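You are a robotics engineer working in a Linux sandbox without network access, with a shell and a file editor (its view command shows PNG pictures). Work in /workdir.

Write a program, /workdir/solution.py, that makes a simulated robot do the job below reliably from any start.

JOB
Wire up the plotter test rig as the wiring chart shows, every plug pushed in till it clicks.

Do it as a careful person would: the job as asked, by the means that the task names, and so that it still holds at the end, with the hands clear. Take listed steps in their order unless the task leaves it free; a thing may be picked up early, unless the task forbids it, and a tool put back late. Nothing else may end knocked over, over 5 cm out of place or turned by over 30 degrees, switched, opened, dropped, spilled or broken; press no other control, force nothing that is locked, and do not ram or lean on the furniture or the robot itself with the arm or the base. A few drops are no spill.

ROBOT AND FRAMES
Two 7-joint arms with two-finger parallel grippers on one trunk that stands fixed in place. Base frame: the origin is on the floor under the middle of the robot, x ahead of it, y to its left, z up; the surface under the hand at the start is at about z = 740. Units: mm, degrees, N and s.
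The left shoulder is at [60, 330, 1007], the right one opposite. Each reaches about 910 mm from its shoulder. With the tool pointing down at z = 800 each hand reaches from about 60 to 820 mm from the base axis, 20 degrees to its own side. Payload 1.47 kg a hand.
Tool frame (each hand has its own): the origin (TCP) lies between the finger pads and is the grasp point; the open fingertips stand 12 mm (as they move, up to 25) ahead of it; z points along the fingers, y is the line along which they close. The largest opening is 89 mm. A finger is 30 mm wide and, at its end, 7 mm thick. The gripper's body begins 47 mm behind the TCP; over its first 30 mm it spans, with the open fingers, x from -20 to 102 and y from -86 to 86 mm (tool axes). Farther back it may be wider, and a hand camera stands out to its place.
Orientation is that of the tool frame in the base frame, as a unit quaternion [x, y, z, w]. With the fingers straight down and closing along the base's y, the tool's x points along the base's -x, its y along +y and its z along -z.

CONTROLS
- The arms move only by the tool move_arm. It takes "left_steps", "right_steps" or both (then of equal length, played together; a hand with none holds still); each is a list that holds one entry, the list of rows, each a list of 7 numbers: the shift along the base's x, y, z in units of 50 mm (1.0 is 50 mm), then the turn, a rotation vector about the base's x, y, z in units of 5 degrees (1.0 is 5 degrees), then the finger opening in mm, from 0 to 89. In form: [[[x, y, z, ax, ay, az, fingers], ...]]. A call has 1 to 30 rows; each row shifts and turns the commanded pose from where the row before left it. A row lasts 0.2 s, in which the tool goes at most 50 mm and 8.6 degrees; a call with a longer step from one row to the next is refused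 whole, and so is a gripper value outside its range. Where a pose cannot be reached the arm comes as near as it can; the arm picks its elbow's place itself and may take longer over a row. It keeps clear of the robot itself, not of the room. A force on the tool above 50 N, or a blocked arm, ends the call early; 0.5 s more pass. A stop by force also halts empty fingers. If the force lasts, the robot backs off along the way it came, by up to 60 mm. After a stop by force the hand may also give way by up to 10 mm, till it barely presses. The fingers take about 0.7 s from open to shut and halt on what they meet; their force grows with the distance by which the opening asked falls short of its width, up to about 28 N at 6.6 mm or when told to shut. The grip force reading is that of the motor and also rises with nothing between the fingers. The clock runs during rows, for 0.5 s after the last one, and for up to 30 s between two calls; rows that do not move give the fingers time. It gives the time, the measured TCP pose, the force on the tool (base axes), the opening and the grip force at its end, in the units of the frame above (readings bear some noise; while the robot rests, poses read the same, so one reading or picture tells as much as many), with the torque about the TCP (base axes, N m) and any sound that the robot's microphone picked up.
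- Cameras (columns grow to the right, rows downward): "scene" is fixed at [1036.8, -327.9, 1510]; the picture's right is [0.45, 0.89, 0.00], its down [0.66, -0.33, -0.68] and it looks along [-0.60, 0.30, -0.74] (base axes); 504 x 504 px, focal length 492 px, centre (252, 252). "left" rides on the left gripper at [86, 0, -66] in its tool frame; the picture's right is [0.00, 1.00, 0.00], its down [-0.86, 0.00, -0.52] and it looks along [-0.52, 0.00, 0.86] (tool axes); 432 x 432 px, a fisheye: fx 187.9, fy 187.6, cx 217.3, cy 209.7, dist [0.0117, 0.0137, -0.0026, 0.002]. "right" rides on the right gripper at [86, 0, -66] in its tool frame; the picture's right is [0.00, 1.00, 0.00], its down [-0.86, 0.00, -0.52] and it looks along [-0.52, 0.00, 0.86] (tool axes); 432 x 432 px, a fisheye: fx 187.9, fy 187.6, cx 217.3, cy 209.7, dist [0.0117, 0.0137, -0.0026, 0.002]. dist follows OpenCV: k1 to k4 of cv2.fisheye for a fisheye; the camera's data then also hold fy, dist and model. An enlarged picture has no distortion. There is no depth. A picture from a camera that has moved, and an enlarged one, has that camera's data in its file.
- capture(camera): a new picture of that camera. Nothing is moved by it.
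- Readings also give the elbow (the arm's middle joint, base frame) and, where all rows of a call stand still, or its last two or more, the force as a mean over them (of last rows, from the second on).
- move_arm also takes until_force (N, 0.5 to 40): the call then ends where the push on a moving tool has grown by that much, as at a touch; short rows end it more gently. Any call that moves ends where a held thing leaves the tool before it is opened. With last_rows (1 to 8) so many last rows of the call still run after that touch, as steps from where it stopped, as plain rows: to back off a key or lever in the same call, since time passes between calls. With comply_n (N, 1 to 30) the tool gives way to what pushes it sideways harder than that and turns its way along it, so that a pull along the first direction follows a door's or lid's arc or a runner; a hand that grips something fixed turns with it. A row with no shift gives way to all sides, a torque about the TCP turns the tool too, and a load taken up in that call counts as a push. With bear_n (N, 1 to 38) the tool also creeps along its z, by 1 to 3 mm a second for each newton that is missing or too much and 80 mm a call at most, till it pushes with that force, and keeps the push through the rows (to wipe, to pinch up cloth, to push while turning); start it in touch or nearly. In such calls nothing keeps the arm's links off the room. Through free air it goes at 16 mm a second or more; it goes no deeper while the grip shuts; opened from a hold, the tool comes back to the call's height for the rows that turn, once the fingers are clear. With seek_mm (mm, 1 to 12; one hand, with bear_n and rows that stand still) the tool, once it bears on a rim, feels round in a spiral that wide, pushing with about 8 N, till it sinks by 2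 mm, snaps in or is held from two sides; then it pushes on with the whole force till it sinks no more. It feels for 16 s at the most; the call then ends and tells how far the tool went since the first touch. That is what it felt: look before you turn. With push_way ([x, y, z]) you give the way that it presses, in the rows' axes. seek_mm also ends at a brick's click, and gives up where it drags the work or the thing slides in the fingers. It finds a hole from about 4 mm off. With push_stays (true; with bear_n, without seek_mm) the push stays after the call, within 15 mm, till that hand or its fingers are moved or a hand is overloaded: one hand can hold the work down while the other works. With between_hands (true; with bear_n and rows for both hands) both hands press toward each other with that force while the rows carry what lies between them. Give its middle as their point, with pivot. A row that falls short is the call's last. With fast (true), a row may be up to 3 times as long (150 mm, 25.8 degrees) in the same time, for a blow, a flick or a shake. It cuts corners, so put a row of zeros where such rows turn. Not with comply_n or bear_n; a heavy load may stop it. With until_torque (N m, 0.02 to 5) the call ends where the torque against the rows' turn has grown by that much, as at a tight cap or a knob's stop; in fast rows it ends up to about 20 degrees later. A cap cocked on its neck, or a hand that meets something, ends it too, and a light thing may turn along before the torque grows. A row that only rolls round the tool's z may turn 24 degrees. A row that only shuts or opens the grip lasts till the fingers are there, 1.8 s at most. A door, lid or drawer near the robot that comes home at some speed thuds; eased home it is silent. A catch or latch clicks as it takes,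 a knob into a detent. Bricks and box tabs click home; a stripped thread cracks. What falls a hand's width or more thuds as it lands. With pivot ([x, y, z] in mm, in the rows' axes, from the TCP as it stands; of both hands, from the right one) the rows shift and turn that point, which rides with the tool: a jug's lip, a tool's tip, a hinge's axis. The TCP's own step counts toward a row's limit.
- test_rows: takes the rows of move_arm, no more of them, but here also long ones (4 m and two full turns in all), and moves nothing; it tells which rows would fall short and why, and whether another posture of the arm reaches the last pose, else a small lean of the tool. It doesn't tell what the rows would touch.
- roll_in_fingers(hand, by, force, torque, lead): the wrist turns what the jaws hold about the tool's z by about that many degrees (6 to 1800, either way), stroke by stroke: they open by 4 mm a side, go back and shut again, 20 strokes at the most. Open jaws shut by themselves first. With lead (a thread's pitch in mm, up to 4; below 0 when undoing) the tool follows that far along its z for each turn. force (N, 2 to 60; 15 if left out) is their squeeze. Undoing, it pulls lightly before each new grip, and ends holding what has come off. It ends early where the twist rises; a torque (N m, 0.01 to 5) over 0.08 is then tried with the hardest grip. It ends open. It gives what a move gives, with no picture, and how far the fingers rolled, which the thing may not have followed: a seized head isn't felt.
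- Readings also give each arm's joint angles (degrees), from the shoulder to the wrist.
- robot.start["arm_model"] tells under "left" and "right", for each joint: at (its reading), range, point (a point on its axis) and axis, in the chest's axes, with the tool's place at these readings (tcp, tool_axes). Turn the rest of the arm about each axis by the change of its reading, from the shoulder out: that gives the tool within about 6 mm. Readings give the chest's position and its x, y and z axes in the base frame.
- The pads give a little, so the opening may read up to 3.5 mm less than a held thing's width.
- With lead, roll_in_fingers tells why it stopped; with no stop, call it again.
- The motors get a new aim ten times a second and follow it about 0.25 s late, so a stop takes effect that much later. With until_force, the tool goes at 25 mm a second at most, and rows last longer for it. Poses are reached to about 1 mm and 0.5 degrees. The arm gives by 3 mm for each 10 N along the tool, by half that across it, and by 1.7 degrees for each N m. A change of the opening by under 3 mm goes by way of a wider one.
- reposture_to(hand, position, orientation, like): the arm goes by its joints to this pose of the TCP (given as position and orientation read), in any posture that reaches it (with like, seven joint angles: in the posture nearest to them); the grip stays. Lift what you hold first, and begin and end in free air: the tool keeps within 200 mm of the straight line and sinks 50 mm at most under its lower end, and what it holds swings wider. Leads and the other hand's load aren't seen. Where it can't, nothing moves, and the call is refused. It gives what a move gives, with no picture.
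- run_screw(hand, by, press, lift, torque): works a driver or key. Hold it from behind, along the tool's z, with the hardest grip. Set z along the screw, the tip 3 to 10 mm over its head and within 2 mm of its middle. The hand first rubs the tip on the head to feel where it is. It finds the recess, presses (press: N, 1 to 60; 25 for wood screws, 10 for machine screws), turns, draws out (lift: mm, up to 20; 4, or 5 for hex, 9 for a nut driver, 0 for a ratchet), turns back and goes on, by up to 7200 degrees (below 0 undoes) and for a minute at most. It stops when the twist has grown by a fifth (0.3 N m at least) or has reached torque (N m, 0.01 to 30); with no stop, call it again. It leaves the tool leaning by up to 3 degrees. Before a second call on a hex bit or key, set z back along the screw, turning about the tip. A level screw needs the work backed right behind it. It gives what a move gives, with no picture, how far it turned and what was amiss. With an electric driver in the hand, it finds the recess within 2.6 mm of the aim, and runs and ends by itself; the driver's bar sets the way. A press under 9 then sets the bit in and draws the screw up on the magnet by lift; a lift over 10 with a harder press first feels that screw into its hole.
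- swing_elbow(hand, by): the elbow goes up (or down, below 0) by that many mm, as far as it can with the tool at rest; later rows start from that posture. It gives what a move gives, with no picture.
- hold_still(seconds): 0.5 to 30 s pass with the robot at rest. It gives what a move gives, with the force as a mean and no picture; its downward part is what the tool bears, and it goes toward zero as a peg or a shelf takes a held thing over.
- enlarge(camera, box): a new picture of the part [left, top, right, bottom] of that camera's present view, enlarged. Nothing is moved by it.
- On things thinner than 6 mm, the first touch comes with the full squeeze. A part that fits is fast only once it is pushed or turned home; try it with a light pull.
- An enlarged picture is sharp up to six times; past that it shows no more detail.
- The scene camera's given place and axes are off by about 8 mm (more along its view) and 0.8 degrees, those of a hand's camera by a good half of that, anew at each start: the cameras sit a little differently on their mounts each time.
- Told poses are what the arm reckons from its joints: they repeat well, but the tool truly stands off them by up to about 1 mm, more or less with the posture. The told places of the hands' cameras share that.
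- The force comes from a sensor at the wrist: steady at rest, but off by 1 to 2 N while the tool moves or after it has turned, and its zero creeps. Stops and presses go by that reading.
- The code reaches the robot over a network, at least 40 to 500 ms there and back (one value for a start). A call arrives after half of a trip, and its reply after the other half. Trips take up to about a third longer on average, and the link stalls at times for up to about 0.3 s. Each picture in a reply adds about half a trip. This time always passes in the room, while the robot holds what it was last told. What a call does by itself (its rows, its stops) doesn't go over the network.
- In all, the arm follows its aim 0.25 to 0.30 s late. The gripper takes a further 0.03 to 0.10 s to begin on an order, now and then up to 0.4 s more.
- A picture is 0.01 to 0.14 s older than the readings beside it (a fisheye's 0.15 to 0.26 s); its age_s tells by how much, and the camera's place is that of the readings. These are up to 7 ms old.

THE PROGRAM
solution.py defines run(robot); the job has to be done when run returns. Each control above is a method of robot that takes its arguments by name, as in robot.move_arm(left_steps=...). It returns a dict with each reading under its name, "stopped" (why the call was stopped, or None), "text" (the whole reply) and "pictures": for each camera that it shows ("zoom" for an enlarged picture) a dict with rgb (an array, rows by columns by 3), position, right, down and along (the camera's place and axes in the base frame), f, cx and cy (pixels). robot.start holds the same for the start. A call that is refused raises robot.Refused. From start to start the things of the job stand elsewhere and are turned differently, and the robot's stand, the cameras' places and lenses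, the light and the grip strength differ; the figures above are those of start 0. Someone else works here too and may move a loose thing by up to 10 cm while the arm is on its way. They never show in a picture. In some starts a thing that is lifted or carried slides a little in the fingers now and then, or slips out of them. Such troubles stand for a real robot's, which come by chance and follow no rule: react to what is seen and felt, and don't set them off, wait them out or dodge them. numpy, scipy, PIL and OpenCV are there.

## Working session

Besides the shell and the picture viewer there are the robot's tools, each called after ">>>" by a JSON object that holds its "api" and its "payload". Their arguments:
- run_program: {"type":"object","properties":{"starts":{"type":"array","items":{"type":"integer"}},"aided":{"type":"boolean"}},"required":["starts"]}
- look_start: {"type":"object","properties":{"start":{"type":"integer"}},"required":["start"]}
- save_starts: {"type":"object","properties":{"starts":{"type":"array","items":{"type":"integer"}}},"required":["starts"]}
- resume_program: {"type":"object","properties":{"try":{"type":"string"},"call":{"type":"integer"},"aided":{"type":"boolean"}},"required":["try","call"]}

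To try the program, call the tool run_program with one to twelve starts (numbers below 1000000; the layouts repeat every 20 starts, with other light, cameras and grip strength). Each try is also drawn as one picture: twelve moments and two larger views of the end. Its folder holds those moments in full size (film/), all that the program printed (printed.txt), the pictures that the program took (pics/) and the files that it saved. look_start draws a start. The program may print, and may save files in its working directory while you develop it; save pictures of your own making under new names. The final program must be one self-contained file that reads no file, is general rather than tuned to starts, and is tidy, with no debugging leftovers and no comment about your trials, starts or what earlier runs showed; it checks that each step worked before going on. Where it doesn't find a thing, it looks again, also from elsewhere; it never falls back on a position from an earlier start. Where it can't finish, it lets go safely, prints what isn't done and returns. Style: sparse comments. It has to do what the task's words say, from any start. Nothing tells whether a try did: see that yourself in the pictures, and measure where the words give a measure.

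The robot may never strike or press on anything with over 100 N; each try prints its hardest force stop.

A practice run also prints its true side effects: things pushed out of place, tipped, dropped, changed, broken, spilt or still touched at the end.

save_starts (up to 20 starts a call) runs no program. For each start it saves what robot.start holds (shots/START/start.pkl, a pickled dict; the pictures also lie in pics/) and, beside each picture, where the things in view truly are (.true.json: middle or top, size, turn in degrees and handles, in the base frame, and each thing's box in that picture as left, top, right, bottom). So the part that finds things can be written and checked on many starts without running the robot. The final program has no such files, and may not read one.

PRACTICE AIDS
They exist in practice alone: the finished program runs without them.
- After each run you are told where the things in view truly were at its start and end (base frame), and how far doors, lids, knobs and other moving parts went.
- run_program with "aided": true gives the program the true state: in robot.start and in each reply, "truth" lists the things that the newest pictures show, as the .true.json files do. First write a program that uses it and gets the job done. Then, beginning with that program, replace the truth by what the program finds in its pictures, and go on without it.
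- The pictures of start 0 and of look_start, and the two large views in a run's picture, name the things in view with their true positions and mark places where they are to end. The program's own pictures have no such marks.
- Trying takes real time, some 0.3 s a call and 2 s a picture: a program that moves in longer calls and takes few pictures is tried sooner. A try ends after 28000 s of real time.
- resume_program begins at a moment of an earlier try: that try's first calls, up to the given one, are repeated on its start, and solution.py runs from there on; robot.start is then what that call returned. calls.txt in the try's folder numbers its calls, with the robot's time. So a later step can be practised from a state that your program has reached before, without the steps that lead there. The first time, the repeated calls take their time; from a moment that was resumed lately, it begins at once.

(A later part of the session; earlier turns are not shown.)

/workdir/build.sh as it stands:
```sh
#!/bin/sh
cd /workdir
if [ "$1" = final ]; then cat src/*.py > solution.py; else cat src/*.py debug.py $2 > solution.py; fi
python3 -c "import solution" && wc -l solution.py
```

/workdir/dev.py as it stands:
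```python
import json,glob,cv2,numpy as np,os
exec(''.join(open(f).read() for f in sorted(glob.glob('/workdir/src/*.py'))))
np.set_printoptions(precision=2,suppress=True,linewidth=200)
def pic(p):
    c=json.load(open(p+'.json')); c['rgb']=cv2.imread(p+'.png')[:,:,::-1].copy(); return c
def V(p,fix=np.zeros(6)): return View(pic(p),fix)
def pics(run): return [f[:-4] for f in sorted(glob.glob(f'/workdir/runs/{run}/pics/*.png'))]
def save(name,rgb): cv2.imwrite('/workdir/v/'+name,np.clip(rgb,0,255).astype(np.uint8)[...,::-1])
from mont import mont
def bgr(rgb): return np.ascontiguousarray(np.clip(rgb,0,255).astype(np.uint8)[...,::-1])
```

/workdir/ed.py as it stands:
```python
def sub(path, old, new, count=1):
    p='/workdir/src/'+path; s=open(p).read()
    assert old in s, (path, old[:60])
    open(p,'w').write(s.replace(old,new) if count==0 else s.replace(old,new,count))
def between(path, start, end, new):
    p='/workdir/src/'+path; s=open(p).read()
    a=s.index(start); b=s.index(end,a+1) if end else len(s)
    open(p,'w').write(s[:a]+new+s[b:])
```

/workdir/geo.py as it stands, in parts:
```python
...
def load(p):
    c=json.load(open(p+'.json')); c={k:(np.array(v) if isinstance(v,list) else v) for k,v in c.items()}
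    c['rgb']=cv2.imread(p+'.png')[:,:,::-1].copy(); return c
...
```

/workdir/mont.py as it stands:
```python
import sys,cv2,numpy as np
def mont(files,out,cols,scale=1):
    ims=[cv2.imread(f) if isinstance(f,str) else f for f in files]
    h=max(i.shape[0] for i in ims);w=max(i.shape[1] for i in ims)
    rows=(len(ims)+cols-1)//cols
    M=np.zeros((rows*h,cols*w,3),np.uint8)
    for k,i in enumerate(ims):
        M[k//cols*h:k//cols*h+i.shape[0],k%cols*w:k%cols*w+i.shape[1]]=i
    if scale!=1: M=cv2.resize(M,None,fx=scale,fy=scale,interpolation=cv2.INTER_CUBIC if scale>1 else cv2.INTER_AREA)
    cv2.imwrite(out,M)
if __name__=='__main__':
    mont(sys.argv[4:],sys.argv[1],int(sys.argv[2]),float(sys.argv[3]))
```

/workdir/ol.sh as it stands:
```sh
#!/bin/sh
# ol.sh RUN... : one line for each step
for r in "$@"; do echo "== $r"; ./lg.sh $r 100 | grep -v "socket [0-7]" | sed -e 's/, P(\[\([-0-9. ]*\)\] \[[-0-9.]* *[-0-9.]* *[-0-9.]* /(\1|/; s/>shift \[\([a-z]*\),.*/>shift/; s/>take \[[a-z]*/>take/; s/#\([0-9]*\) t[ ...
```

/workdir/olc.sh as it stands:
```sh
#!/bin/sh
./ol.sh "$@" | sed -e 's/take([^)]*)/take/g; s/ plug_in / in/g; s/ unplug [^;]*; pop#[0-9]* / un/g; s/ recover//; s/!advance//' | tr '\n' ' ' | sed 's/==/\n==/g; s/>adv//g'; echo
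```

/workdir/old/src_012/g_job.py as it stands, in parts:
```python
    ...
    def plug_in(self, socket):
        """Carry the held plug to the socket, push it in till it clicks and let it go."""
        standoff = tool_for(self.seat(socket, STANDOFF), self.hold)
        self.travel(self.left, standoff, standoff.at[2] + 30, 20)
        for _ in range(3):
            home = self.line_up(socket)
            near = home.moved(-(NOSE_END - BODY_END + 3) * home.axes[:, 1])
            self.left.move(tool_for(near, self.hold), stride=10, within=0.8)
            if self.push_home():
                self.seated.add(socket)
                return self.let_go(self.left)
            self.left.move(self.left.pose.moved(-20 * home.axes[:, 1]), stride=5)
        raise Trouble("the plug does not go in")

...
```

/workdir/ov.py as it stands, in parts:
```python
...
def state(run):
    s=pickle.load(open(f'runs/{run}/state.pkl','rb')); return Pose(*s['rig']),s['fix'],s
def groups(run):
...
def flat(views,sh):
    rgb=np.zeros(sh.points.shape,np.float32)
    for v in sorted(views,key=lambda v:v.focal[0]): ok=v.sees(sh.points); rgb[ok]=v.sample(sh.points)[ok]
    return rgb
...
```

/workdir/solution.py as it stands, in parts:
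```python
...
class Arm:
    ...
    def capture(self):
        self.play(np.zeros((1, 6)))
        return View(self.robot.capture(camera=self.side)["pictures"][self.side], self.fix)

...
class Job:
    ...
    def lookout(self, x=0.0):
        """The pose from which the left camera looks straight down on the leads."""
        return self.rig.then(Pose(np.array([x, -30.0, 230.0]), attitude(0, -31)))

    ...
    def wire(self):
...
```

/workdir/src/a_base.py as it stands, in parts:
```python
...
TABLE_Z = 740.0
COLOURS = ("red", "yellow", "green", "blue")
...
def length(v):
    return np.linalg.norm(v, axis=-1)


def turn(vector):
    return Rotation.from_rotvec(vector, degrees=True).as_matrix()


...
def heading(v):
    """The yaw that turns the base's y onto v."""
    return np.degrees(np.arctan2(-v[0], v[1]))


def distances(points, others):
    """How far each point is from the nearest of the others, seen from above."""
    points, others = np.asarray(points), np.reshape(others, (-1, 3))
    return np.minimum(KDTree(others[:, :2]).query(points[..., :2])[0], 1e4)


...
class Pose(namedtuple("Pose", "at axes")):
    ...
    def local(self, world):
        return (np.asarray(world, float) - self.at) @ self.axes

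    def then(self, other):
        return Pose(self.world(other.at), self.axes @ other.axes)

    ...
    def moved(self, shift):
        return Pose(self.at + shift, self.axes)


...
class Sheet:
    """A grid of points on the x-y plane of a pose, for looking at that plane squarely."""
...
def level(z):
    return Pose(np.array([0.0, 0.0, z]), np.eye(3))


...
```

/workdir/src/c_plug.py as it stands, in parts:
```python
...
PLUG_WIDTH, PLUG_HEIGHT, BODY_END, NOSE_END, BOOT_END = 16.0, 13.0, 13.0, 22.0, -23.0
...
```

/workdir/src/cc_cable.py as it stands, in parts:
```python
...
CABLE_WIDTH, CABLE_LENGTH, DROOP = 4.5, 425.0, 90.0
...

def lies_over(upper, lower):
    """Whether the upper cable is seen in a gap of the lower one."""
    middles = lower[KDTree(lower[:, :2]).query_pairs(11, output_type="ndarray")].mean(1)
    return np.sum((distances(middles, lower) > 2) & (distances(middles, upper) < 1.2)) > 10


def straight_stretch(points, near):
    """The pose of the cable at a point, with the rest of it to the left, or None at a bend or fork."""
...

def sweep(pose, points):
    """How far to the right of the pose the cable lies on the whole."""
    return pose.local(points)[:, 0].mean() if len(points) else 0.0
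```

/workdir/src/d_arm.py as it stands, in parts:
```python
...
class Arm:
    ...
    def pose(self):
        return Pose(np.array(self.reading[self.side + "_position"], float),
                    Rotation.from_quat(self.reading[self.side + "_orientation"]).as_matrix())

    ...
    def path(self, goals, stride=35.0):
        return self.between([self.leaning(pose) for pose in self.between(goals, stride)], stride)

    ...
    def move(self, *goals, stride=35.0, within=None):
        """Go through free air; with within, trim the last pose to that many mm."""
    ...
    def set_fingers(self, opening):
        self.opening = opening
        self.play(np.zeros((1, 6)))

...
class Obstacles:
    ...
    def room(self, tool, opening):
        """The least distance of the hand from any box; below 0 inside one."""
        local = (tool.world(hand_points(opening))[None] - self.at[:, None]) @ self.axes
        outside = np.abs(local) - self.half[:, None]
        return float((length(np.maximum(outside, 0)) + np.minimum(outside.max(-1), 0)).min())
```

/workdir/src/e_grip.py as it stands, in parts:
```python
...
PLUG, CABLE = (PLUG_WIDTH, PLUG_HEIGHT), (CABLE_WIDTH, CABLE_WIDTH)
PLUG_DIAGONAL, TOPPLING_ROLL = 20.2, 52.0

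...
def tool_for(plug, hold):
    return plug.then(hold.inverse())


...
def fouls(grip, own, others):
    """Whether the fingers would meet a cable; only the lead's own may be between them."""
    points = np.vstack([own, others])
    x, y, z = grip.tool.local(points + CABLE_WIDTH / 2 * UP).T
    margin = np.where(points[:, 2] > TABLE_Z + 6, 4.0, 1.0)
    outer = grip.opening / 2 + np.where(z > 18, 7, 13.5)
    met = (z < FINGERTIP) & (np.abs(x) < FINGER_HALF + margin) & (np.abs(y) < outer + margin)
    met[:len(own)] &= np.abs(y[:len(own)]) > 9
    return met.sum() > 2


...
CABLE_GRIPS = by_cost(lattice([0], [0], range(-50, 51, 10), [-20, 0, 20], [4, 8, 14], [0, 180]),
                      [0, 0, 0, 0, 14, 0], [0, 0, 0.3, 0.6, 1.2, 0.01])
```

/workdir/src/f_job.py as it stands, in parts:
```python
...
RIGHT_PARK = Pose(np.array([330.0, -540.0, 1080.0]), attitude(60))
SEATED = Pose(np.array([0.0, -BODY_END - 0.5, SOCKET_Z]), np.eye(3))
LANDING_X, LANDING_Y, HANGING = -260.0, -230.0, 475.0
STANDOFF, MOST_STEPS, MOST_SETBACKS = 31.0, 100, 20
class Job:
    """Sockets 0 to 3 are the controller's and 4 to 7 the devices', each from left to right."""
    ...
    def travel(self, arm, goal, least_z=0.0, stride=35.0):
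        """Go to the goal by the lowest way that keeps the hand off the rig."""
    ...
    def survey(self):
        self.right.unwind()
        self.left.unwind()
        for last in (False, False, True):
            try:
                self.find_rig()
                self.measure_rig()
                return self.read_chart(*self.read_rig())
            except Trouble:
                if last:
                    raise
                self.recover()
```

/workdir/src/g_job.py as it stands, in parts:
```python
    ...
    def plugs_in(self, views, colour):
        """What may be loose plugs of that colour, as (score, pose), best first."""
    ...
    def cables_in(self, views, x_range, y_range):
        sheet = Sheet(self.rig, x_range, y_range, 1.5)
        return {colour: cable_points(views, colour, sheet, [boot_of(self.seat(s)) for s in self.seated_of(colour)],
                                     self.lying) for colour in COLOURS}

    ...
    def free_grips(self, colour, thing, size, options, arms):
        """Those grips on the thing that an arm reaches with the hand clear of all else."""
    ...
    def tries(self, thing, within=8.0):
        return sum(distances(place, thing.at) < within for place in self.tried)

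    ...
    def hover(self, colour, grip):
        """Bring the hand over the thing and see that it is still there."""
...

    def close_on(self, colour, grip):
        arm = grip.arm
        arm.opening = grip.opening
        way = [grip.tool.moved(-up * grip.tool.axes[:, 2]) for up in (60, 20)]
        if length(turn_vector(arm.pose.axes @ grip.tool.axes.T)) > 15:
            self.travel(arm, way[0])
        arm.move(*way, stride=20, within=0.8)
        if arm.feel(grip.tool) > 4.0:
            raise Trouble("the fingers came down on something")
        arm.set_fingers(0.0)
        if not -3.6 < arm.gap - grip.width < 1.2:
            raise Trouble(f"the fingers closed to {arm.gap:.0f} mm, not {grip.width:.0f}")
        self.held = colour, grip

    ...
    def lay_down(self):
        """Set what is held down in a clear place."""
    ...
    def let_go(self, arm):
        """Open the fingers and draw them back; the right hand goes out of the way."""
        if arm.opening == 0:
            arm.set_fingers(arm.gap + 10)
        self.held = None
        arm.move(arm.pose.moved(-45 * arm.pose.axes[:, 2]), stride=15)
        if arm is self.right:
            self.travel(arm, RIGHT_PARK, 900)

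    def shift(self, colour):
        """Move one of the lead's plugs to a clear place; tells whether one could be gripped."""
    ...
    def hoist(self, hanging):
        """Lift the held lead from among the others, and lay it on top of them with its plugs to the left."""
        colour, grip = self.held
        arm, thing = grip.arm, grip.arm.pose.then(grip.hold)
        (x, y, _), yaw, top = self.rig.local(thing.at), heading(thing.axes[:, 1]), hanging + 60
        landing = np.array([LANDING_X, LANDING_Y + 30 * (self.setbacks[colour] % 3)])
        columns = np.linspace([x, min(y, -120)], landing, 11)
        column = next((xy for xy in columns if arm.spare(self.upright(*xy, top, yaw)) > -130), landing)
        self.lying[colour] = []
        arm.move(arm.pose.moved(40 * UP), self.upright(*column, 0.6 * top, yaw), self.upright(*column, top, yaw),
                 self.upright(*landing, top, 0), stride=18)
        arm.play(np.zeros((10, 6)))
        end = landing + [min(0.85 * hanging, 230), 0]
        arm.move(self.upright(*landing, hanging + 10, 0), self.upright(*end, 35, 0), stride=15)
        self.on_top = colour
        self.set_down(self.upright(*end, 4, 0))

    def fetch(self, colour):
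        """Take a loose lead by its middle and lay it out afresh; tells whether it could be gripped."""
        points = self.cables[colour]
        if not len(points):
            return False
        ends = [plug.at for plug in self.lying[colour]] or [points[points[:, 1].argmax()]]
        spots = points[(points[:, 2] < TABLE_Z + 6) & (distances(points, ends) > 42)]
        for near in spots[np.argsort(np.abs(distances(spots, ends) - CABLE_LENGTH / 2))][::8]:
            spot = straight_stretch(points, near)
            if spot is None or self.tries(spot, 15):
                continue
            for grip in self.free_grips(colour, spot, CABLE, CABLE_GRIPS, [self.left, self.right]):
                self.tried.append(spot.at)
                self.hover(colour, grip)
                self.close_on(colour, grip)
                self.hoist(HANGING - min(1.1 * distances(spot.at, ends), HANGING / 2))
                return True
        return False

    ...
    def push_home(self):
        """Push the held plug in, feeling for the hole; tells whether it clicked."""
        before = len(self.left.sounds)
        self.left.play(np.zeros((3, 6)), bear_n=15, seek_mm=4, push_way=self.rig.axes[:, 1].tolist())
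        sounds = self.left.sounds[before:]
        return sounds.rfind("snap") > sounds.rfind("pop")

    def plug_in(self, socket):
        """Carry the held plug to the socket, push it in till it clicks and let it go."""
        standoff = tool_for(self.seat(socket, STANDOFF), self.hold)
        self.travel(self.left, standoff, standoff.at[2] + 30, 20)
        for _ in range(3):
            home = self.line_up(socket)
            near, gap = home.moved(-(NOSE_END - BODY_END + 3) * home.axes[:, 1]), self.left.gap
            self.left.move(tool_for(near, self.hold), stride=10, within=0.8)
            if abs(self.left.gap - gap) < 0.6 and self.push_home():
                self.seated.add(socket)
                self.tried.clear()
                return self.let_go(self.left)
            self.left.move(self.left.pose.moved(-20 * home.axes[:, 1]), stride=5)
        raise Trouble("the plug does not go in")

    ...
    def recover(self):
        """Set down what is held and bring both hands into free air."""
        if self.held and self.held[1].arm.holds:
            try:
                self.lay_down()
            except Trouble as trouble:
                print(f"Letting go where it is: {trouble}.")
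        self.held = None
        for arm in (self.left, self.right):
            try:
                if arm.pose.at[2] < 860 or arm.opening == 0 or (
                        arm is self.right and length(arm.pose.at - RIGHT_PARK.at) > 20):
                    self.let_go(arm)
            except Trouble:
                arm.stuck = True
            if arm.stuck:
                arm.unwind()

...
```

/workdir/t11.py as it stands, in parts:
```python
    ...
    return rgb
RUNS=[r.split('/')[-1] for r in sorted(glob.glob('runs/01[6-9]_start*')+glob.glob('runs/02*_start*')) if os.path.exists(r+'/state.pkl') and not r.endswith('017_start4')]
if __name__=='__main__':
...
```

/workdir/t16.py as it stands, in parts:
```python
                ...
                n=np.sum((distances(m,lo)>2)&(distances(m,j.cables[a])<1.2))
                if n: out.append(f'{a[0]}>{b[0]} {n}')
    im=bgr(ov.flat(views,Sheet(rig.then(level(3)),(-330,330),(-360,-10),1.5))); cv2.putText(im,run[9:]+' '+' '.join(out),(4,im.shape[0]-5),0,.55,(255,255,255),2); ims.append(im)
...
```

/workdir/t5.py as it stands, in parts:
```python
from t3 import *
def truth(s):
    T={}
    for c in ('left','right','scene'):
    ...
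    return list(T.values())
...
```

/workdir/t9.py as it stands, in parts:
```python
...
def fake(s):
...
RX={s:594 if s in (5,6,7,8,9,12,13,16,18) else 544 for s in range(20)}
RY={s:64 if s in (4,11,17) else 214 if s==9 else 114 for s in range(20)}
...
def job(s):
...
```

View /workdir/v/b.png

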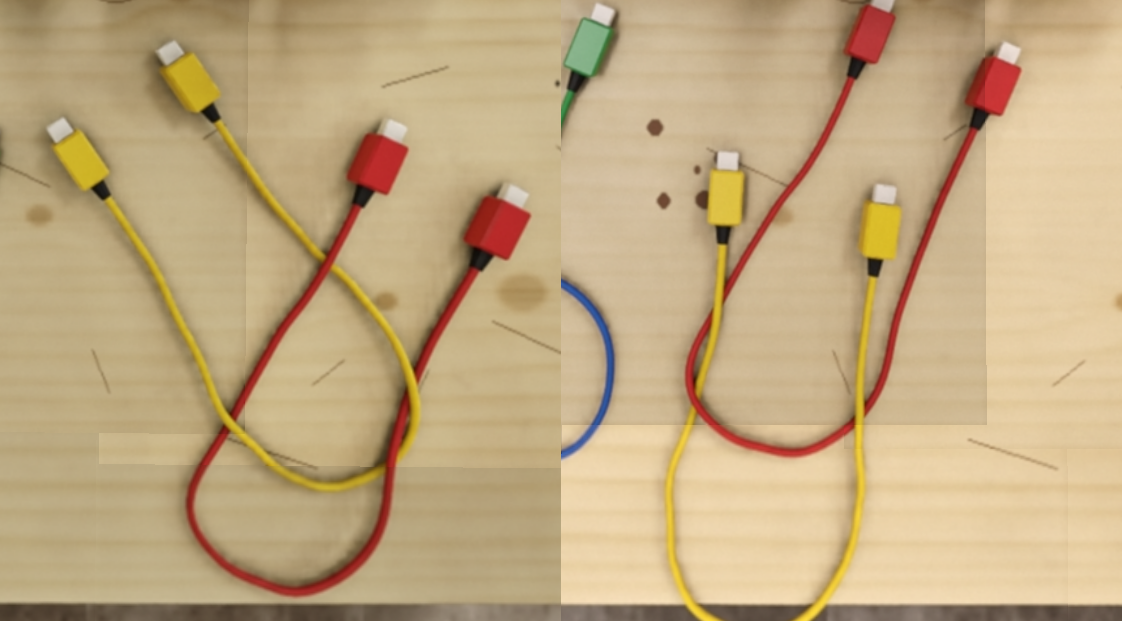

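View /workdir/v/a.png

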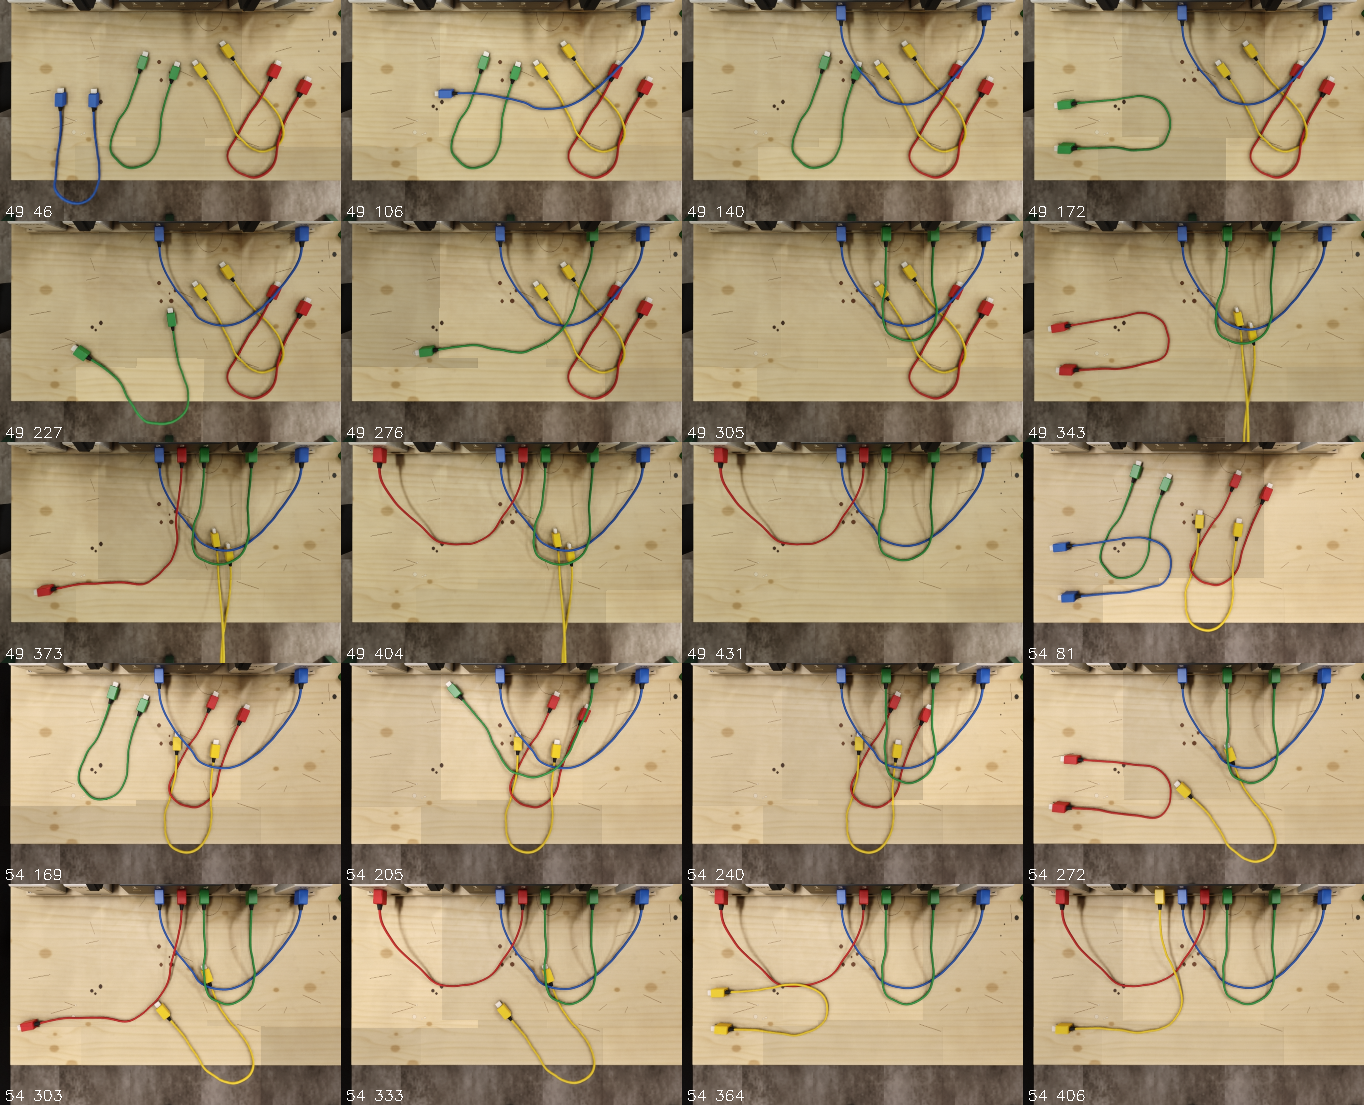

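```bash
cd /workdir; sed -n 502,527p runs/023_start49/log.txt | cut -c1-200; ls -d runs/*start9 runs/*start29 runs/*start14 runs/*start34 runs/*start54; ./olc.sh $(ls -d runs/01[5-9]_start9 runs/0[12][0-9]_start14 | xargs -n1 basename) | cut -c1-600; grep -h -A3 ">hoist" runs/02[23]*/log.txt | grep "#" | awk '{print $3,$4,$9,$10,$11}' | head -50 | column -c 200
```

```text
        >fetch [red]
          >hover [red, G(right [717.9 -98.2 764.7] [38.7  0.  -0. ] o32 h[-0.   0.  22.4] sp18)]
            #282 t332 l n14 [329.6, 440.2, 1129.5] F [0.2, -0.6, 0.1] g 88.8     el [-72, 452, 1244]
            #283 t336 r n19 [716.9, -96.9, 834.4] F [0.6, 1.3, -0.6] g 39.6     el [327, -263, 1121]
            #285 enlarge 
          >close_on [red, G(right [717.9 -98.2 764.7] [38.7  0.  -0. ] o32 h[-0.   0.  22.4] sp18)]
            #286 t338 r n3 [718.7, -97.5, 785.0] F [0.3, 1.1, -0.2] g 32.8     el [333, -264, 1104]
            #287 t339 r n1 [717.6, -98.8, 783.5] F [0.3, 1.2, -0.4] g 32.8     el [334, -268, 1104]
            #288 t340 r n1 [717.4, -98.4, 784.8] F [0.3, 1.1, -0.8] g 32.8     el [334, -267, 1105]
            #289 t342 r n5 [718.4, -98.0, 765.1] F [0.5, -0.2, 0.5] g 32.8 ['until_force']    el [337, -265, 1095]
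            #290 t343 r n1 [718.5, -98.1, 765.2] F [0.3, 0.1, 0.4] g 3.6     el [337, -266, 1095]
          >hoist [240.12]
            #291 t349 r n30 [614.0, -75.1, 1061.2] F [0.4, 0.0, -0.7] g 3.6     el [249, -283, 1232]
            #292 t353 r n16 [335.1, -14.8, 1061.3] F [0.3, -0.5, -0.8] g 3.6     el [14, -294, 1299]
            #293 t356 r n10 [335.3, -14.3, 1061.3] F [0.2, 0.0, -0.1] g 3.6     el [13, -294, 1299]
            #294 t361 r n24 [538.9, -14.3, 796.5] F [0.5, 0.1, 0.4] g 3.6     el [266, -282, 1216]
            >set_down [P([538.7 -15.2 766.3] [127.3 127.2   0. ])]
              #295 t362 r n2 [538.6, -16.3, 786.7] F [0.3, -0.1, 0.2] g 3.6     el [269, -281, 1213]
              #296 t364 r n6 [538.3, -14.9, 765.1] F [-0.2, 0.0, 1.1] g 3.6 ['until_force'] stopped in row 6 (right hand): the force on the tool changed by as much as was asked; the commanded pose now
              #297 t365 r n1 [538.3, -15.1, 766.6] F [0.4, 0.0, 0.0] g 3.6     el [279, -280, 1203]
              >let_go [right]
                #299 t367 r n3 [538.4, -15.2, 811.8] F [0.3, -0.2, -0.3] g 13.7     el [262, -286, 1221]
                #300 t373 r n20 [329.6, -540.0, 1080.2] F [0.2, 0.3, -0.2] g 13.7     el [2, -268, 1292]
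        <fetch True
      <rearrange True
    <pick False
runs/009_start9
runs/012_start9
runs/015_start9
runs/016_start9
runs/019_start14
runs/020_start14
runs/021_start29
runs/021_start34
runs/023_start54

== 015_start9  
== 016_start9  ance [blue] take in[1] un in[7];  the blue plug is not seen between the fingers lay_down  [blue] take;  the blue plug cannot be gripped where it lies  [blue] fetch;  the right arm did not get there (it fell short) lay_down  [blue] fetch  [blue] take in[1] un in[7]  [blue] take in[1]; #198 t289 l n17 [500.1, 53.1, 831.2] F [0.6, -0.4, -0.8] g 0.0 the held thing left the tool ; !plug_in the left arm did not get there (the held thing left the tool);  the left arm did not get there (the held thing left the tool)  [blue] take in[1]  [green] fetch  [green] take in[3] un in[6];  the gr
== 019_start14  ance [blue] fetch  [blue] fetch  [blue] take in[1] un in[7]  [blue] take in[1]  [green] take;  the green plug cannot be gripped where it lies  [green] fetch  [green] take in[6]  [green] take in[3]  [red] fetch  [red] take in[2]  [red] take in[4]  [yellow] fetch;  the fingers closed to 0 mm, not 4  [yellow] fetch  [yellow] take in[0]  [yellow] take in[5] check_sockets;  
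== 020_start14  bash: column: command not found
```

```bash
cd /workdir; cat > t18.py <<'E'
from dev import *
import ov
from t9 import fake
ims=[]
runs={}
for d in sorted(glob.glob('runs/01[6-9]_*')+glob.glob('runs/02*')):
    r=d.split('/')[1]
    if os.path.exists(d+'/state.pkl'): runs[int(r.split('start')[1])%20]=r
for l in (0,1,4,5,10,11,12,13,15,16):
    run=runs.get(l)
    if not run: print('none',l); continue
    rig,fix,st=ov.state(run); j=Job(fake(l)); j.rig,j.xs,j.wanted=rig,st['xs'],st['wanted']
    P=[p for p in pics(run) if p.endswith('zoom')]; N=[int(p.split('/')[-1][:-5]) for p in P]
    try: i=next(i for i in range(len(P)-5) if N[i+5]-N[i]==5 and V(P[i]).pose.axes[2,2]<-.97)
    except StopIteration: print('no',run); continue
    views=[V(p,fix) for p in P[i:i+6]]
    for o in COLOURS: j.lying[o]=[p for s,p in j.plugs_in(views,o)[:2] if s>0.7]
    j.cables=j.cables_in(views,(-320,335),(-390,-9)); out=[f'{a[0]}>{b[0]}' for a in COLOURS for b in COLOURS if a!=b and lies_over(j.cables[a],j.cables[b])]
    im=bgr(ov.flat(views,Sheet(rig.then(level(3)),(-330,330),(-400,-10),2))); cv2.putText(im,run+' '+' '.join(out),(4,im.shape[0]-5),0,.45,(255,255,255),1); ims.append(im)
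mont(ims,'v/a.png',4,1)
E
python3 t18.py; ls e*.py; cat e9.py
```

```text
no 018_start0
no 019_start21
no 018_start4
no 018_start10
no 018_start11
no 019_start13
no 019_start35
no 019_start16
e1.py
e2.py
e3.py
e4.py
e5.py
e6.py
e7.py
e8.py
e9.py
ed.py
elb.py
def _exp(robot):
    job = Job(robot)
    job.survey()
    import time
    for x in (0, -170, 110):
        v = job.overview(x); print(x, [round(float(k.focal[0])) for k in v])
    t=time.process_time(); job.look_over("blue"); print("cpu", round(time.process_time()-t,1), {c:(len(job.lying[c]),len(job.cables[c])) for c in COLOURS})
_run = _exp
```

View /workdir/v/a.png

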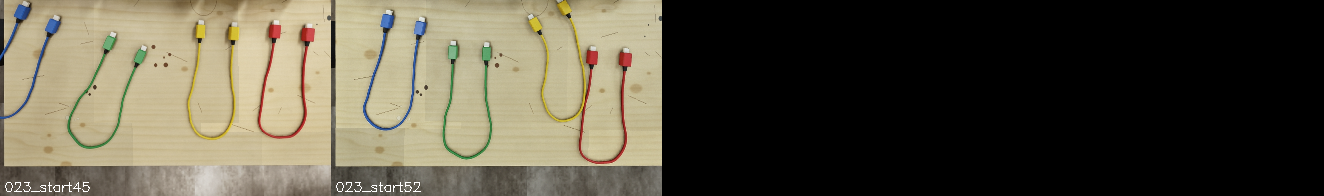

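```bash
cd /workdir; ls shots/0 shots/0/pics; cat > t19.py <<'E'
from dev import *
import ov
from t9 import RX,RY
ims=[]
for l in (0,1,4,10,11,13,15,16):
    rig=Pose(np.array([RX[l],RY[l],740.]),np.eye(3))
    views=[V(f'shots/{l}/pics/000_scene')]
    im=bgr(ov.flat(views,Sheet(rig.then(level(3)),(-370,330),(-420,-10),2.1))); cv2.putText(im,str(l),(4,im.shape[0]-5),0,.45,(255,255,255),1); ims.append(im)
mont(ims,'v/a.png',4,1)
E
python3 t19.py
```

```text
shots/0:
pics
start.pkl

shots/0/pics:
000_left.json
000_left.png
000_left.true.json
000_right.json
000_right.png
000_right.true.json
000_scene.json
000_scene.png
000_scene.true.json
```

View /workdir/v/a.png

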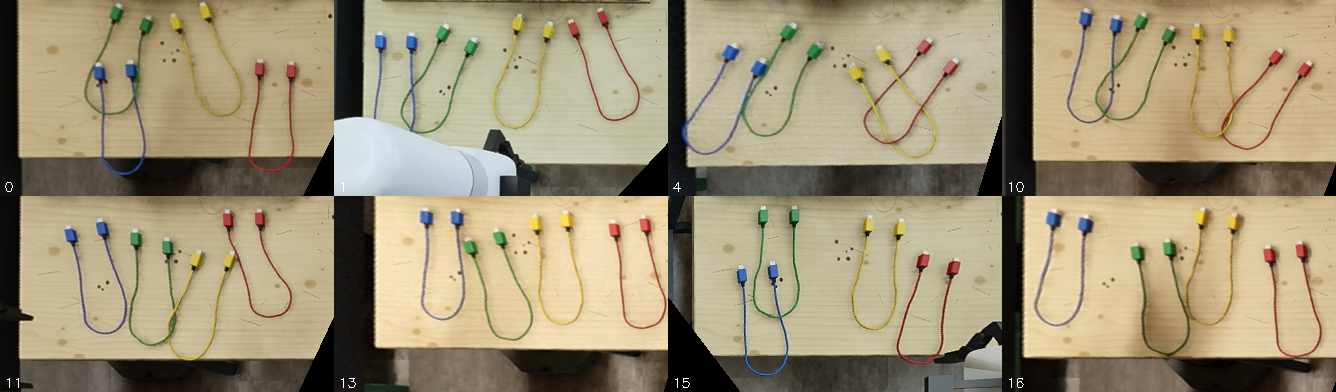

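```bash
cd /workdir; cp -r src old/src_023; cat > p24.py <<'E'
from ed import *
between('cc_cable.py','def lies_over','def sweep','''def straight_stretch(points, near, strands):
    """The pose of the cable at a point, with the rest of it to the left, or None at a bend or fork."""
    radius, widest = (11, 3.5) if strands == 1 else (18, 30)
    around = points[length(points - near) < radius, :2]
    if len(around) < 15:
        return None
    spread, ways = np.linalg.eigh(np.cov(around.T))
    if spread[0] > widest or spread[1] < radius ** 2 / 4.8:
        return None
    middle = np.array([*around.mean(0), TABLE_Z + CABLE_WIDTH / 2])
    return min((Pose(middle, turn([0, 0, heading(way)])) for way in (ways[:, 1], -ways[:, 1])),
               key=lambda spot: sweep(spot, points))


''')
sub('e_grip.py','np.abs(y[:len(own)]) > 9','np.abs(y[:len(own)]) > min(9, grip.opening / 2)')
sub('e_grip.py','20.2, 52.0','20.4, 52.0')
sub('f_job.py','LANDING_X, LANDING_Y, HANGING = -260.0, -230.0, 475.0','LANDING_X, LANDING_Y, TABLE_FRONT, HANGING = -260.0, -230.0, -345.0, 475.0')
sub('f_job.py','''                if last:
                    raise
                self.recover()''','''                if last:
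                    raise
                if self.rig is not None:
                    self.recover()''')
sub('g_job.py','def close_on(self, colour, grip):','def close_on(self, colour, grip, count=1):\n        """Come down and shut the fingers on the thing, or on up to count such things."""')
sub('g_job.py','if not -3.6 < arm.gap - grip.width < 1.2:','if not grip.width - 3.6 < arm.gap < count * grip.width + 1.2:')
sub('g_job.py','''        """Open the fingers and draw them back; the right hand goes out of the way."""''','''        """Open the fingers, draw them back and spread them; the right hand goes out of the way."""''')
sub('g_job.py','''stride=15)
        if arm is self.right:
            self.travel(arm, RIGHT_PARK, 900)''','''stride=15)
        obstacles = self.obstacles()
        arm.set_fingers(next((wide for wide in (80.0, 60.0, 40.0) if obstacles.room(arm.pose, wide) > 5), arm.opening))
        if arm is self.right:
            self.travel(arm, RIGHT_PARK, 900)''')
sub('g_job.py','''        columns = np.linspace([x, min(y, -120)], landing, 11)
''','''        # well inside the table, for another lead may come along and drop off
        columns = np.linspace([x, np.clip(y, -250, -120)], landing, 11)[1:]
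''')
between('g_job.py','        spots = points[(points[:, 2] < TABLE_Z + 6)','                self.hoist(','''        spots = points[(points[:, 2] < TABLE_Z + 6) & (distances(points, ends) > 42)
                       & (self.rig.local(points)[:, 1] > TABLE_FRONT)]
        spots = spots[np.argsort(np.abs(distances(spots, ends) - CABLE_LENGTH / 2))][::8]
        for strands, near in itertools.product((1, 2), spots):
            spot = straight_stretch(points, near, strands)
            if spot is None or self.tries(spot, 15):
                continue
            for grip in self.free_grips(colour, spot, CABLE, CABLE_GRIPS, [self.left, self.right]):
                self.tried.append(spot.at)
                self.hover(colour, grip)
                self.close_on(colour, grip, strands)
''')
sub('g_job.py','''        if self.held and self.held[1].arm.holds:
            try:
                self.lay_down()
            except Trouble as trouble:
                print(f"Letting go where it is: {trouble}.")
''','''        for _ in range(2):
            try:
                if self.held and self.held[1].arm.holds:
                    self.lay_down()
            except Trouble as trouble:
                print(f"Could not set it down: {trouble}.")
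''')
E
python3 p24.py; grep -h "n3 .*bear_n" runs/02[023]*/log.txt runs/01[89]*/log.txt | sed 's/.* g \([0-9.]*\) .*/\1/' | sort -n | uniq -c | tr '\n' ';'; echo; grep -h -B3 "n3 .*bear_n" runs/02[023]*/log.txt runs/01[89]*/log.txt | grep -B1 ">push_home" | grep "#" | sed 's/.* g \([0-9.]*\) .*/\1/' | sort -n | uniq -c | tr '\n' ';'
```

```text
     16 15.8;     32 15.9;    117 16.0;     32 16.1;      1 16.8;      1 20.0;      5 20.3;     15 20.4;     16 20.5;
     15 15.8;     32 15.9;    112 16.0;     32 16.1;      2 16.3;      1 16.4;      1 16.5;      1 16.6;      1 19.2;      1 19.5;      1 20.0;      5 20.3;     15 20.4;     16 20.5;
```

```bash
cd /workdir; cat > p24b.py <<'E'
from ed import *
sub('g_job.py','''            near, gap = home.moved(-(NOSE_END - BODY_END + 3) * home.axes[:, 1]), self.left.gap
            self.left.move(tool_for(near, self.hold), stride=10, within=0.8)
            if abs(self.left.gap - gap) < 0.6 and self.push_home():
''','''            near = home.moved(-(NOSE_END - BODY_END + 3) * home.axes[:, 1])
            self.left.move(tool_for(near, self.hold), stride=10, within=0.8)
            if abs(self.left.gap - self.held[1].width) < 0.75 and self.push_home():
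''')
E
python3 p24b.py; grep -n "^>\|^ *#" runs/023_start49/log.txt | sed -n '/#40[0-9] /,/#43[0-9] /p' | cut -c1-130 | head -30; sed -n 640,690p runs/023_start49/log.txt | cut -c1-150; grep -n "" runs/023_start49/calls.txt | sed -n 368,385p | cut -c1-150; python3 -c "
import pickle;s=pickle.load(open('runs/023_start49/state.pkl','rb'));print(s)"
```

```text
714:        #400 t480 l n9 [705.6, 184.8, 969.5] F [0.4, 0.3, 0.1] g 88.8     el [283, 262, 1192]
715:        #402 enlarge 
716:        #403 enlarge 
717:        #404 enlarge 
718:        #405 enlarge 
733:        #406 t484 l n4 [594.6, 184.5, 969.5] F [0.0, -0.4, 0.8] g 88.8     el [181, 267, 1272]
734:        #408 enlarge 
735:        #409 enlarge 
736:        #410 enlarge 
737:        #411 enlarge 
738:        #412 enlarge 
739:        #413 enlarge 
742:        #414 t487 l n5 [424.5, 185.1, 970.3] F [0.1, 0.1, 0.2] g 88.8     el [29, 415, 1291]
743:        #416 enlarge 
744:        #417 enlarge 
745:        #418 enlarge 
746:        #419 enlarge 
749:        #420 swing_elbow ([424.8, 185.0, 970.3], [25.8, 392.9, 1295.8], None, 88.8)
750:        #421 t492 l n9 [705.1, 184.8, 970.0] F [-0.1, -0.1, 0.0] g 88.8     el [283, 263, 1192]
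751:        #423 enlarge 
752:        #424 enlarge 
753:        #425 enlarge 
754:        #426 enlarge 
769:        #427 t495 l n4 [595.0, 184.9, 969.2] F [0.4, 0.0, 0.2] g 88.8     el [183, 263, 1270]
770:        #429 enlarge 
771:        #430 enlarge 
      #355 t431 l n3 [359.7, 177.3, 798.2] F [-0.1, 0.3, -0.2] g 16.0     el [130, 404, 1287]
      >push_home []
        #356 t438 l n3 [360.6, 191.1, 800.7] F [-0.5, -1.1, -0.5] g 16.0 ['bear_n', 'seek_mm', 'push_way'] stopped in row 3 (left hand): it sank and b
      <push_home True
      >let_go [left]
        #358 t440 l n3 [361.3, 192.1, 846.4] F [0.3, 0.5, -0.3] g 26.0     el [103, 474, 1264]
  >advance [yellow]
    >pick [yellow, 0]
      >look_over [yellow]
        #359 t442 l n9 [594.6, 184.2, 968.3] F [-0.1, 0.1, 0.2] g 88.8     el [219, 504, 1188]
        #361 enlarge 
        #362 enlarge 
        #363 enlarge 
        #364 enlarge 
        #365 enlarge 
        #366 enlarge 
        >checked_plugs [[V, V, V, V, V, V], yellow]
          >close_look [yellow, P([684.6  42.2 746.5] [ 0.  0. 10.])]
            #368 enlarge 
            fits 0.41 0.93 0.41 0.93
          <close_look [P([682.8  42.9 751.4] [0.  0.  8.8]), V]
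          >close_look [yellow, P([711.8   8.3 746.5] [0. 0. 6.])]
            #370 enlarge 
            fits 0.29 0.16 0.46 0.54
          <close_look [None, V]
          >close_look [yellow, P([ 699.4 -117.8  746.5] [ 0.   0.  35.2])]
            #372 enlarge 
            fits 0.04 0.06 0.06 0.09
          <close_look [None, V]
          >close_look [yellow, P([ 699.4 -134.4  746.5] [ 0.  0. 30.])]
            #374 enlarge 
            fits 0.03 0.03 0.09 0.10
          <close_look [None, V]
        <checked_plugs [P([682.8  42.9 751.4] [0.  0.  8.8])]
      >plugging_grip [yellow, P([682.8  42.9 751.4] [0.  0.  8.8]), 0]
      >rearrange [yellow, True]
        >fetch [yellow]
          >hover [yellow, G(right [ 701.1 -159.2  764.7] [178.6   0.   -0. ] o32 h[-0.   0.  22.4] sp52)]
            #375 t452 l n14 [329.7, 439.0, 1131.2] F [0.3, 0.3, -0.1] g 88.8     el [-45, 524, 1207]
            #376 t456 r n17 [702.1, -158.2, 834.4] F [-0.4, -0.3, -0.6] g 39.6     el [315, -316, 1160]
            #378 enlarge 
          >close_on [yellow, G(right [ 701.1 -159.2  764.7] [178.6   0.   -0. ] o32 h[-0.   0.  22.4] sp52)]
            #379 t459 r n3 [700.5, -159.5, 784.6] F [-0.1, 0.0, -0.1] g 32.4     el [324, -317, 1144]
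            #380 t460 r n4 [701.4, -159.5, 764.4] F [0.1, -0.3, -0.1] g 32.4 ['until_force']    el [329, -314, 1134]
            #381 t462 r n1 [701.5, -159.5, 764.6] F [0.0, -0.1, 0.1] g 9.2     el [329, -314, 1135]
            !close_on the fingers closed to 9 mm, not 4
          !fetch the fingers closed to 9 mm, not 4
        !rearrange the fingers closed to 9 mm, not 4
      !pick the fingers closed to 9 mm, not 4
    !advance the fingers closed to 9 mm, not 4
  >recover []
368:368 444.9 s enlarge
369:369 445.9 s move_arm
370:370 446.0 s enlarge
371:371 446.9 s move_arm
372:372 447.0 s enlarge
373:373 447.9 s move_arm
374:374 448.0 s enlarge
375:375 452.0 s move_arm
376:376 456.2 s move_arm
377:377 457.0 s move_arm
378:378 457.0 s enlarge
379:379 459.1 s move_arm
380:380 460.4 s move_arm
381:381 461.6 s move_arm
382:382 462.6 s move_arm
383:383 463.8 s move_arm
384:384 468.4 s move_arm
385:385 471.5 s move_arm
{'rig': (array([594.82848443, 214.70232207, 739.84771481]), array([[ 9.99999612e-01,  8.81161887e-04,  0.00000000e+00],
       [-8.81161887e-04,  9.99999612e-01,  0.00000000e+00],
       [ 0.00000000e+00,  0.00000000e+00,  1.00000000e+00]])), 'xs': array([ -60.        ,  -20.        ,   20.        ,   60.        ,
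       -234.6775351 , -144.97069951,  144.36846846,  234.42914699]), 'fix': array([-3.53884752,  0.87091079,  7.04266115, -0.22454253,  0.10034365,
        0.29646218]), 'wanted': {2: 'red', 4: 'red', 0: 'yellow', 5: 'yellow', 3: 'green', 6: 'green', 1: 'blue', 7: 'blue'}}
```

```bash
cd /workdir; grep -n -B2 "advance \[red\]" runs/023_start49/log.txt | head -4 | cut -c1-120; cat > mkres.py <<'E'
import sys,pickle
s=pickle.load(open(f'runs/{sys.argv[1]}/state.pkl','rb'))
open('eres.py','w').write(f'''
def _exp(robot):
    start = dict(robot.move_arm(left_steps=[[[0,0,0,0,0,0,float(min(robot.start["left_finger_gap"], 89))]]]))
    start["pictures"] = {{side: robot.capture(camera=side)["pictures"][side] for side in ("left", "right")}}
    robot.start = start
    job = Job(robot)
    job.rig = Pose(np.array({s['rig'][0].tolist()}), np.array({s['rig'][1].tolist()}))
    job.xs = np.array({s['xs'].tolist()})
    job.left.fix = np.array({s['fix'].tolist()})
    job.wanted = {s['wanted']}
    job.seated = {sys.argv[2]}
    job.wire()
    job.travel(job.left, job.lookout(), 900)
_run = _exp
''')
E
python3 mkres.py 023_start49 '{1,7,3,6,2,4} if start["clock"] > 430 else {1,7,3,6}'; ./build.sh dev eres.py; python3 -m pyflakes solution.py 2>/dev/null | head; python3 -c "import solution"
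```

```text
470-      >let_go [left]
471-        #265 t319 l n3 [655.2, 192.7, 844.0] F [0.3, -0.1, -0.2] g 26.0     el [251, 216, 1205]
472:  >advance [red]
--
1548 solution.py
```

>>> {"api": "resume_program", "payload": {"try": "023_start49", "call": 358, "aided": true}}

```text
start 49: the program ran to its end; ended at 655 s after 178 calls; force stops 0; side effects: none; picture: runs/024_start49/film.png
truly, at the start (base frame, mm): yellow lead middle [752.0, 11.0, 744.0]; yellow plug middle [654.0, 95.0, 746.0], turned 35.0 degrees; yellow plug middle [708.0, 133.0, 746.0], turned 35.0 degrees; blue lead middle [407.0, -89.0, 742.0]; blue plug middle [376.0, 37.0, 746.0], turned -1.0 degrees; blue plug middle [442.0, 36.0, 746.0], turned -1.0 degrees; red lead middle [773.0, -35.0, 744.0]; red plug middle [799.0, 93.0, 747.0], turned -26.0 degrees; red plug middle [858.0, 62.0, 746.0], turned -27.0 degrees; green lead middle [532.0, -19.0, 743.0]; green plug middle [539.0, 110.0, 746.0], turned -18.0 degrees; green plug middle [602.0, 90.0, 746.0], turned -18.0 degrees; wiring chart middle [593.0, 393.0, 873.0], turned 1.0 degrees
truly, at the end (base frame, mm): yellow lead middle [499.0, 78.0, 760.0]; yellow plug middle [450.0, 201.0, 779.0], turned 0.0 degrees; yellow plug middle [535.0, 201.0, 778.0], turned 0.0 degrees; blue lead middle [702.0, 91.0, 756.0]; blue plug middle [575.0, 201.0, 778.0], turned 1.0 degrees; blue plug middle [830.0, 201.0, 778.0], turned -2.0 degrees; red lead middle [486.0, 91.0, 758.0]; red plug middle [361.0, 201.0, 779.0], turned 1.0 degrees; red plug middle [615.0, 201.0, 778.0], turned -1.0 degrees; green lead middle [689.0, 79.0, 758.0]; green plug middle [655.0, 201.0, 778.0], turned -1.0 degrees; green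 plug middle [740.0, 201.0, 778.0], turned -1.0 degrees; wiring chart middle [593.0, 393.0, 873.0], turned 1.0 degrees
Trying again: the fingers closed to 0 mm, not 4.
seated [0, 1, 2, 3, 4, 5, 6, 7] t 655
```

```bash
cd /workdir; ./olc.sh 024_start49; S=1.7 python3 ov.py 024_start49; grep -A16 ">fetch" runs/024_start49/log.txt | cut -c1-130 | grep -v enlarge | head -40
```

```text
== 024_start49  ance [yellow] fetch;  the fingers closed to 0 mm, not 4  [yellow] fetch  [yellow] fetch  [yellow] take in[0]  [yellow] take in[5] check_sockets;  
        >fetch [yellow]
          >hover [yellow, G(right [ 700.9 -130.1  767.4] [186.3 -50.   -0. ] o32 h[-0.   0.  39.1] sp49)]
            #20 t453 l n14 [330.5, 439.5, 1131.1] F [-0.1, -0.2, 0.0] g 88.8     el [-43, 525, 1207]
            #21 t459 r n23 [706.5, -182.4, 813.4] F [-0.4, 0.1, -2.5] g 39.6     el [331, -363, 1126]
          >close_on [yellow, G(right [ 700.9 -130.1  767.4] [186.3 -50.   -0. ] o32 h[-0.   0.  39.1] sp49), 1]
            #24 t462 r n3 [702.1, -145.6, 780.5] F [-0.8, 0.3, -2.2] g 32.4     el [336, -349, 1116]
            #25 t463 r n5 [701.7, -130.5, 770.1] F [-0.5, -2.6, 3.8] g 32.8 ['until_force']    el [340, -343, 1108]
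            !close_on the fingers closed to 0 mm, not 4
          !fetch the fingers closed to 0 mm, not 4
        !rearrange the fingers closed to 0 mm, not 4
      !pick the fingers closed to 0 mm, not 4
    !advance the fingers closed to 0 mm, not 4
  >recover []
    >let_go [right]
      #28 t467 r n3 [704.7, -164.3, 795.4] F [-0.5, -0.1, -0.5] g 10.0     el [334, -357, 1120]
      #30 t475 r n26 [330.7, -539.2, 1079.5] F [0.8, -0.5, 2.4] g 80.0     el [-1, -271, 1292]
--
        >fetch [yellow]
          >hover [yellow, G(right [ 678.6 -130.   764.7] [11.7  0.  -0. ] o32 h[-0.   0.  22.4] sp66)]
            #43 t486 l n14 [330.0, 439.9, 1130.7] F [-0.5, -0.1, 0.0] g 88.8     el [-40, 528, 1205]
            #44 t490 r n17 [679.9, -129.5, 834.9] F [0.6, -0.8, 3.0] g 40.0     el [306, -309, 1173]
          >close_on [yellow, G(right [ 678.6 -130.   764.7] [11.7  0.  -0. ] o32 h[-0.   0.  22.4] sp66), 1]
            #47 t493 r n3 [678.9, -129.8, 784.3] F [0.6, -0.4, 2.2] g 32.8     el [317, -310, 1155]
            #48 t494 r n4 [678.6, -129.6, 765.4] F [-0.1, 0.0, -0.1] g 32.8 ['until_force']    el [322, -309, 1148]
            #49 t495 r n1 [678.6, -129.7, 765.4] F [0.0, -0.2, 0.0] g 3.2     el [322, -310, 1147]
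          >hoist [294.01]
            #50 t502 r n30 [594.8, -23.8, 1115.8] F [-0.2, 0.3, -0.2] g 3.2     el [238, -276, 1240]
            #51 t507 r n22 [334.9, 14.3, 1115.6] F [0.3, -0.2, -0.2] g 3.2     el [35, -282, 1300]
            #52 t510 r n10 [334.1, 14.8, 1115.7] F [-0.1, -0.2, -0.3] g 3.2     el [31, -281, 1299]
            #53 t517 r n28 [564.0, 14.4, 799.0] F [0.1, 0.0, -0.1] g 3.2     el [296, -280, 1182]
            >set_down [P([564.7  14.7 766.3] [127.3 127.2   0. ])]
              #54 t518 r n2 [564.8, 15.5, 785.6] F [0.0, -0.1, 0.1] g 3.2     el [300, -278, 1176]
              #55 t520 r n6 [565.3, 14.9, 767.2] F [0.1, -0.3, 1.5] g 3.2 ['until_force'] stopped in row 6 (right hand): the force
--
        >fetch [yellow]
          >hover [yellow, G(left [564.7  38.1 764.7] [26.7  0.  -0. ] o32 h[-0.   0.  22.4] sp133)]
            #73 t541 l n8 [563.8, 38.3, 834.6] F [-0.5, -0.3, 0.3] g 39.6     el [290, 340, 1196]
          >close_on [yellow, G(left [564.7  38.1 764.7] [26.7  0.  -0. ] o32 h[-0.   0.  22.4] sp133), 1]
            #76 t543 l n3 [564.8, 37.4, 785.0] F [0.4, 0.1, 0.0] g 32.4     el [307, 338, 1173]
            #77 t545 l n5 [565.3, 38.3, 764.9] F [-1.1, 0.1, 1.9] g 32.4 ['until_force']    el [312, 336, 1165]
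```

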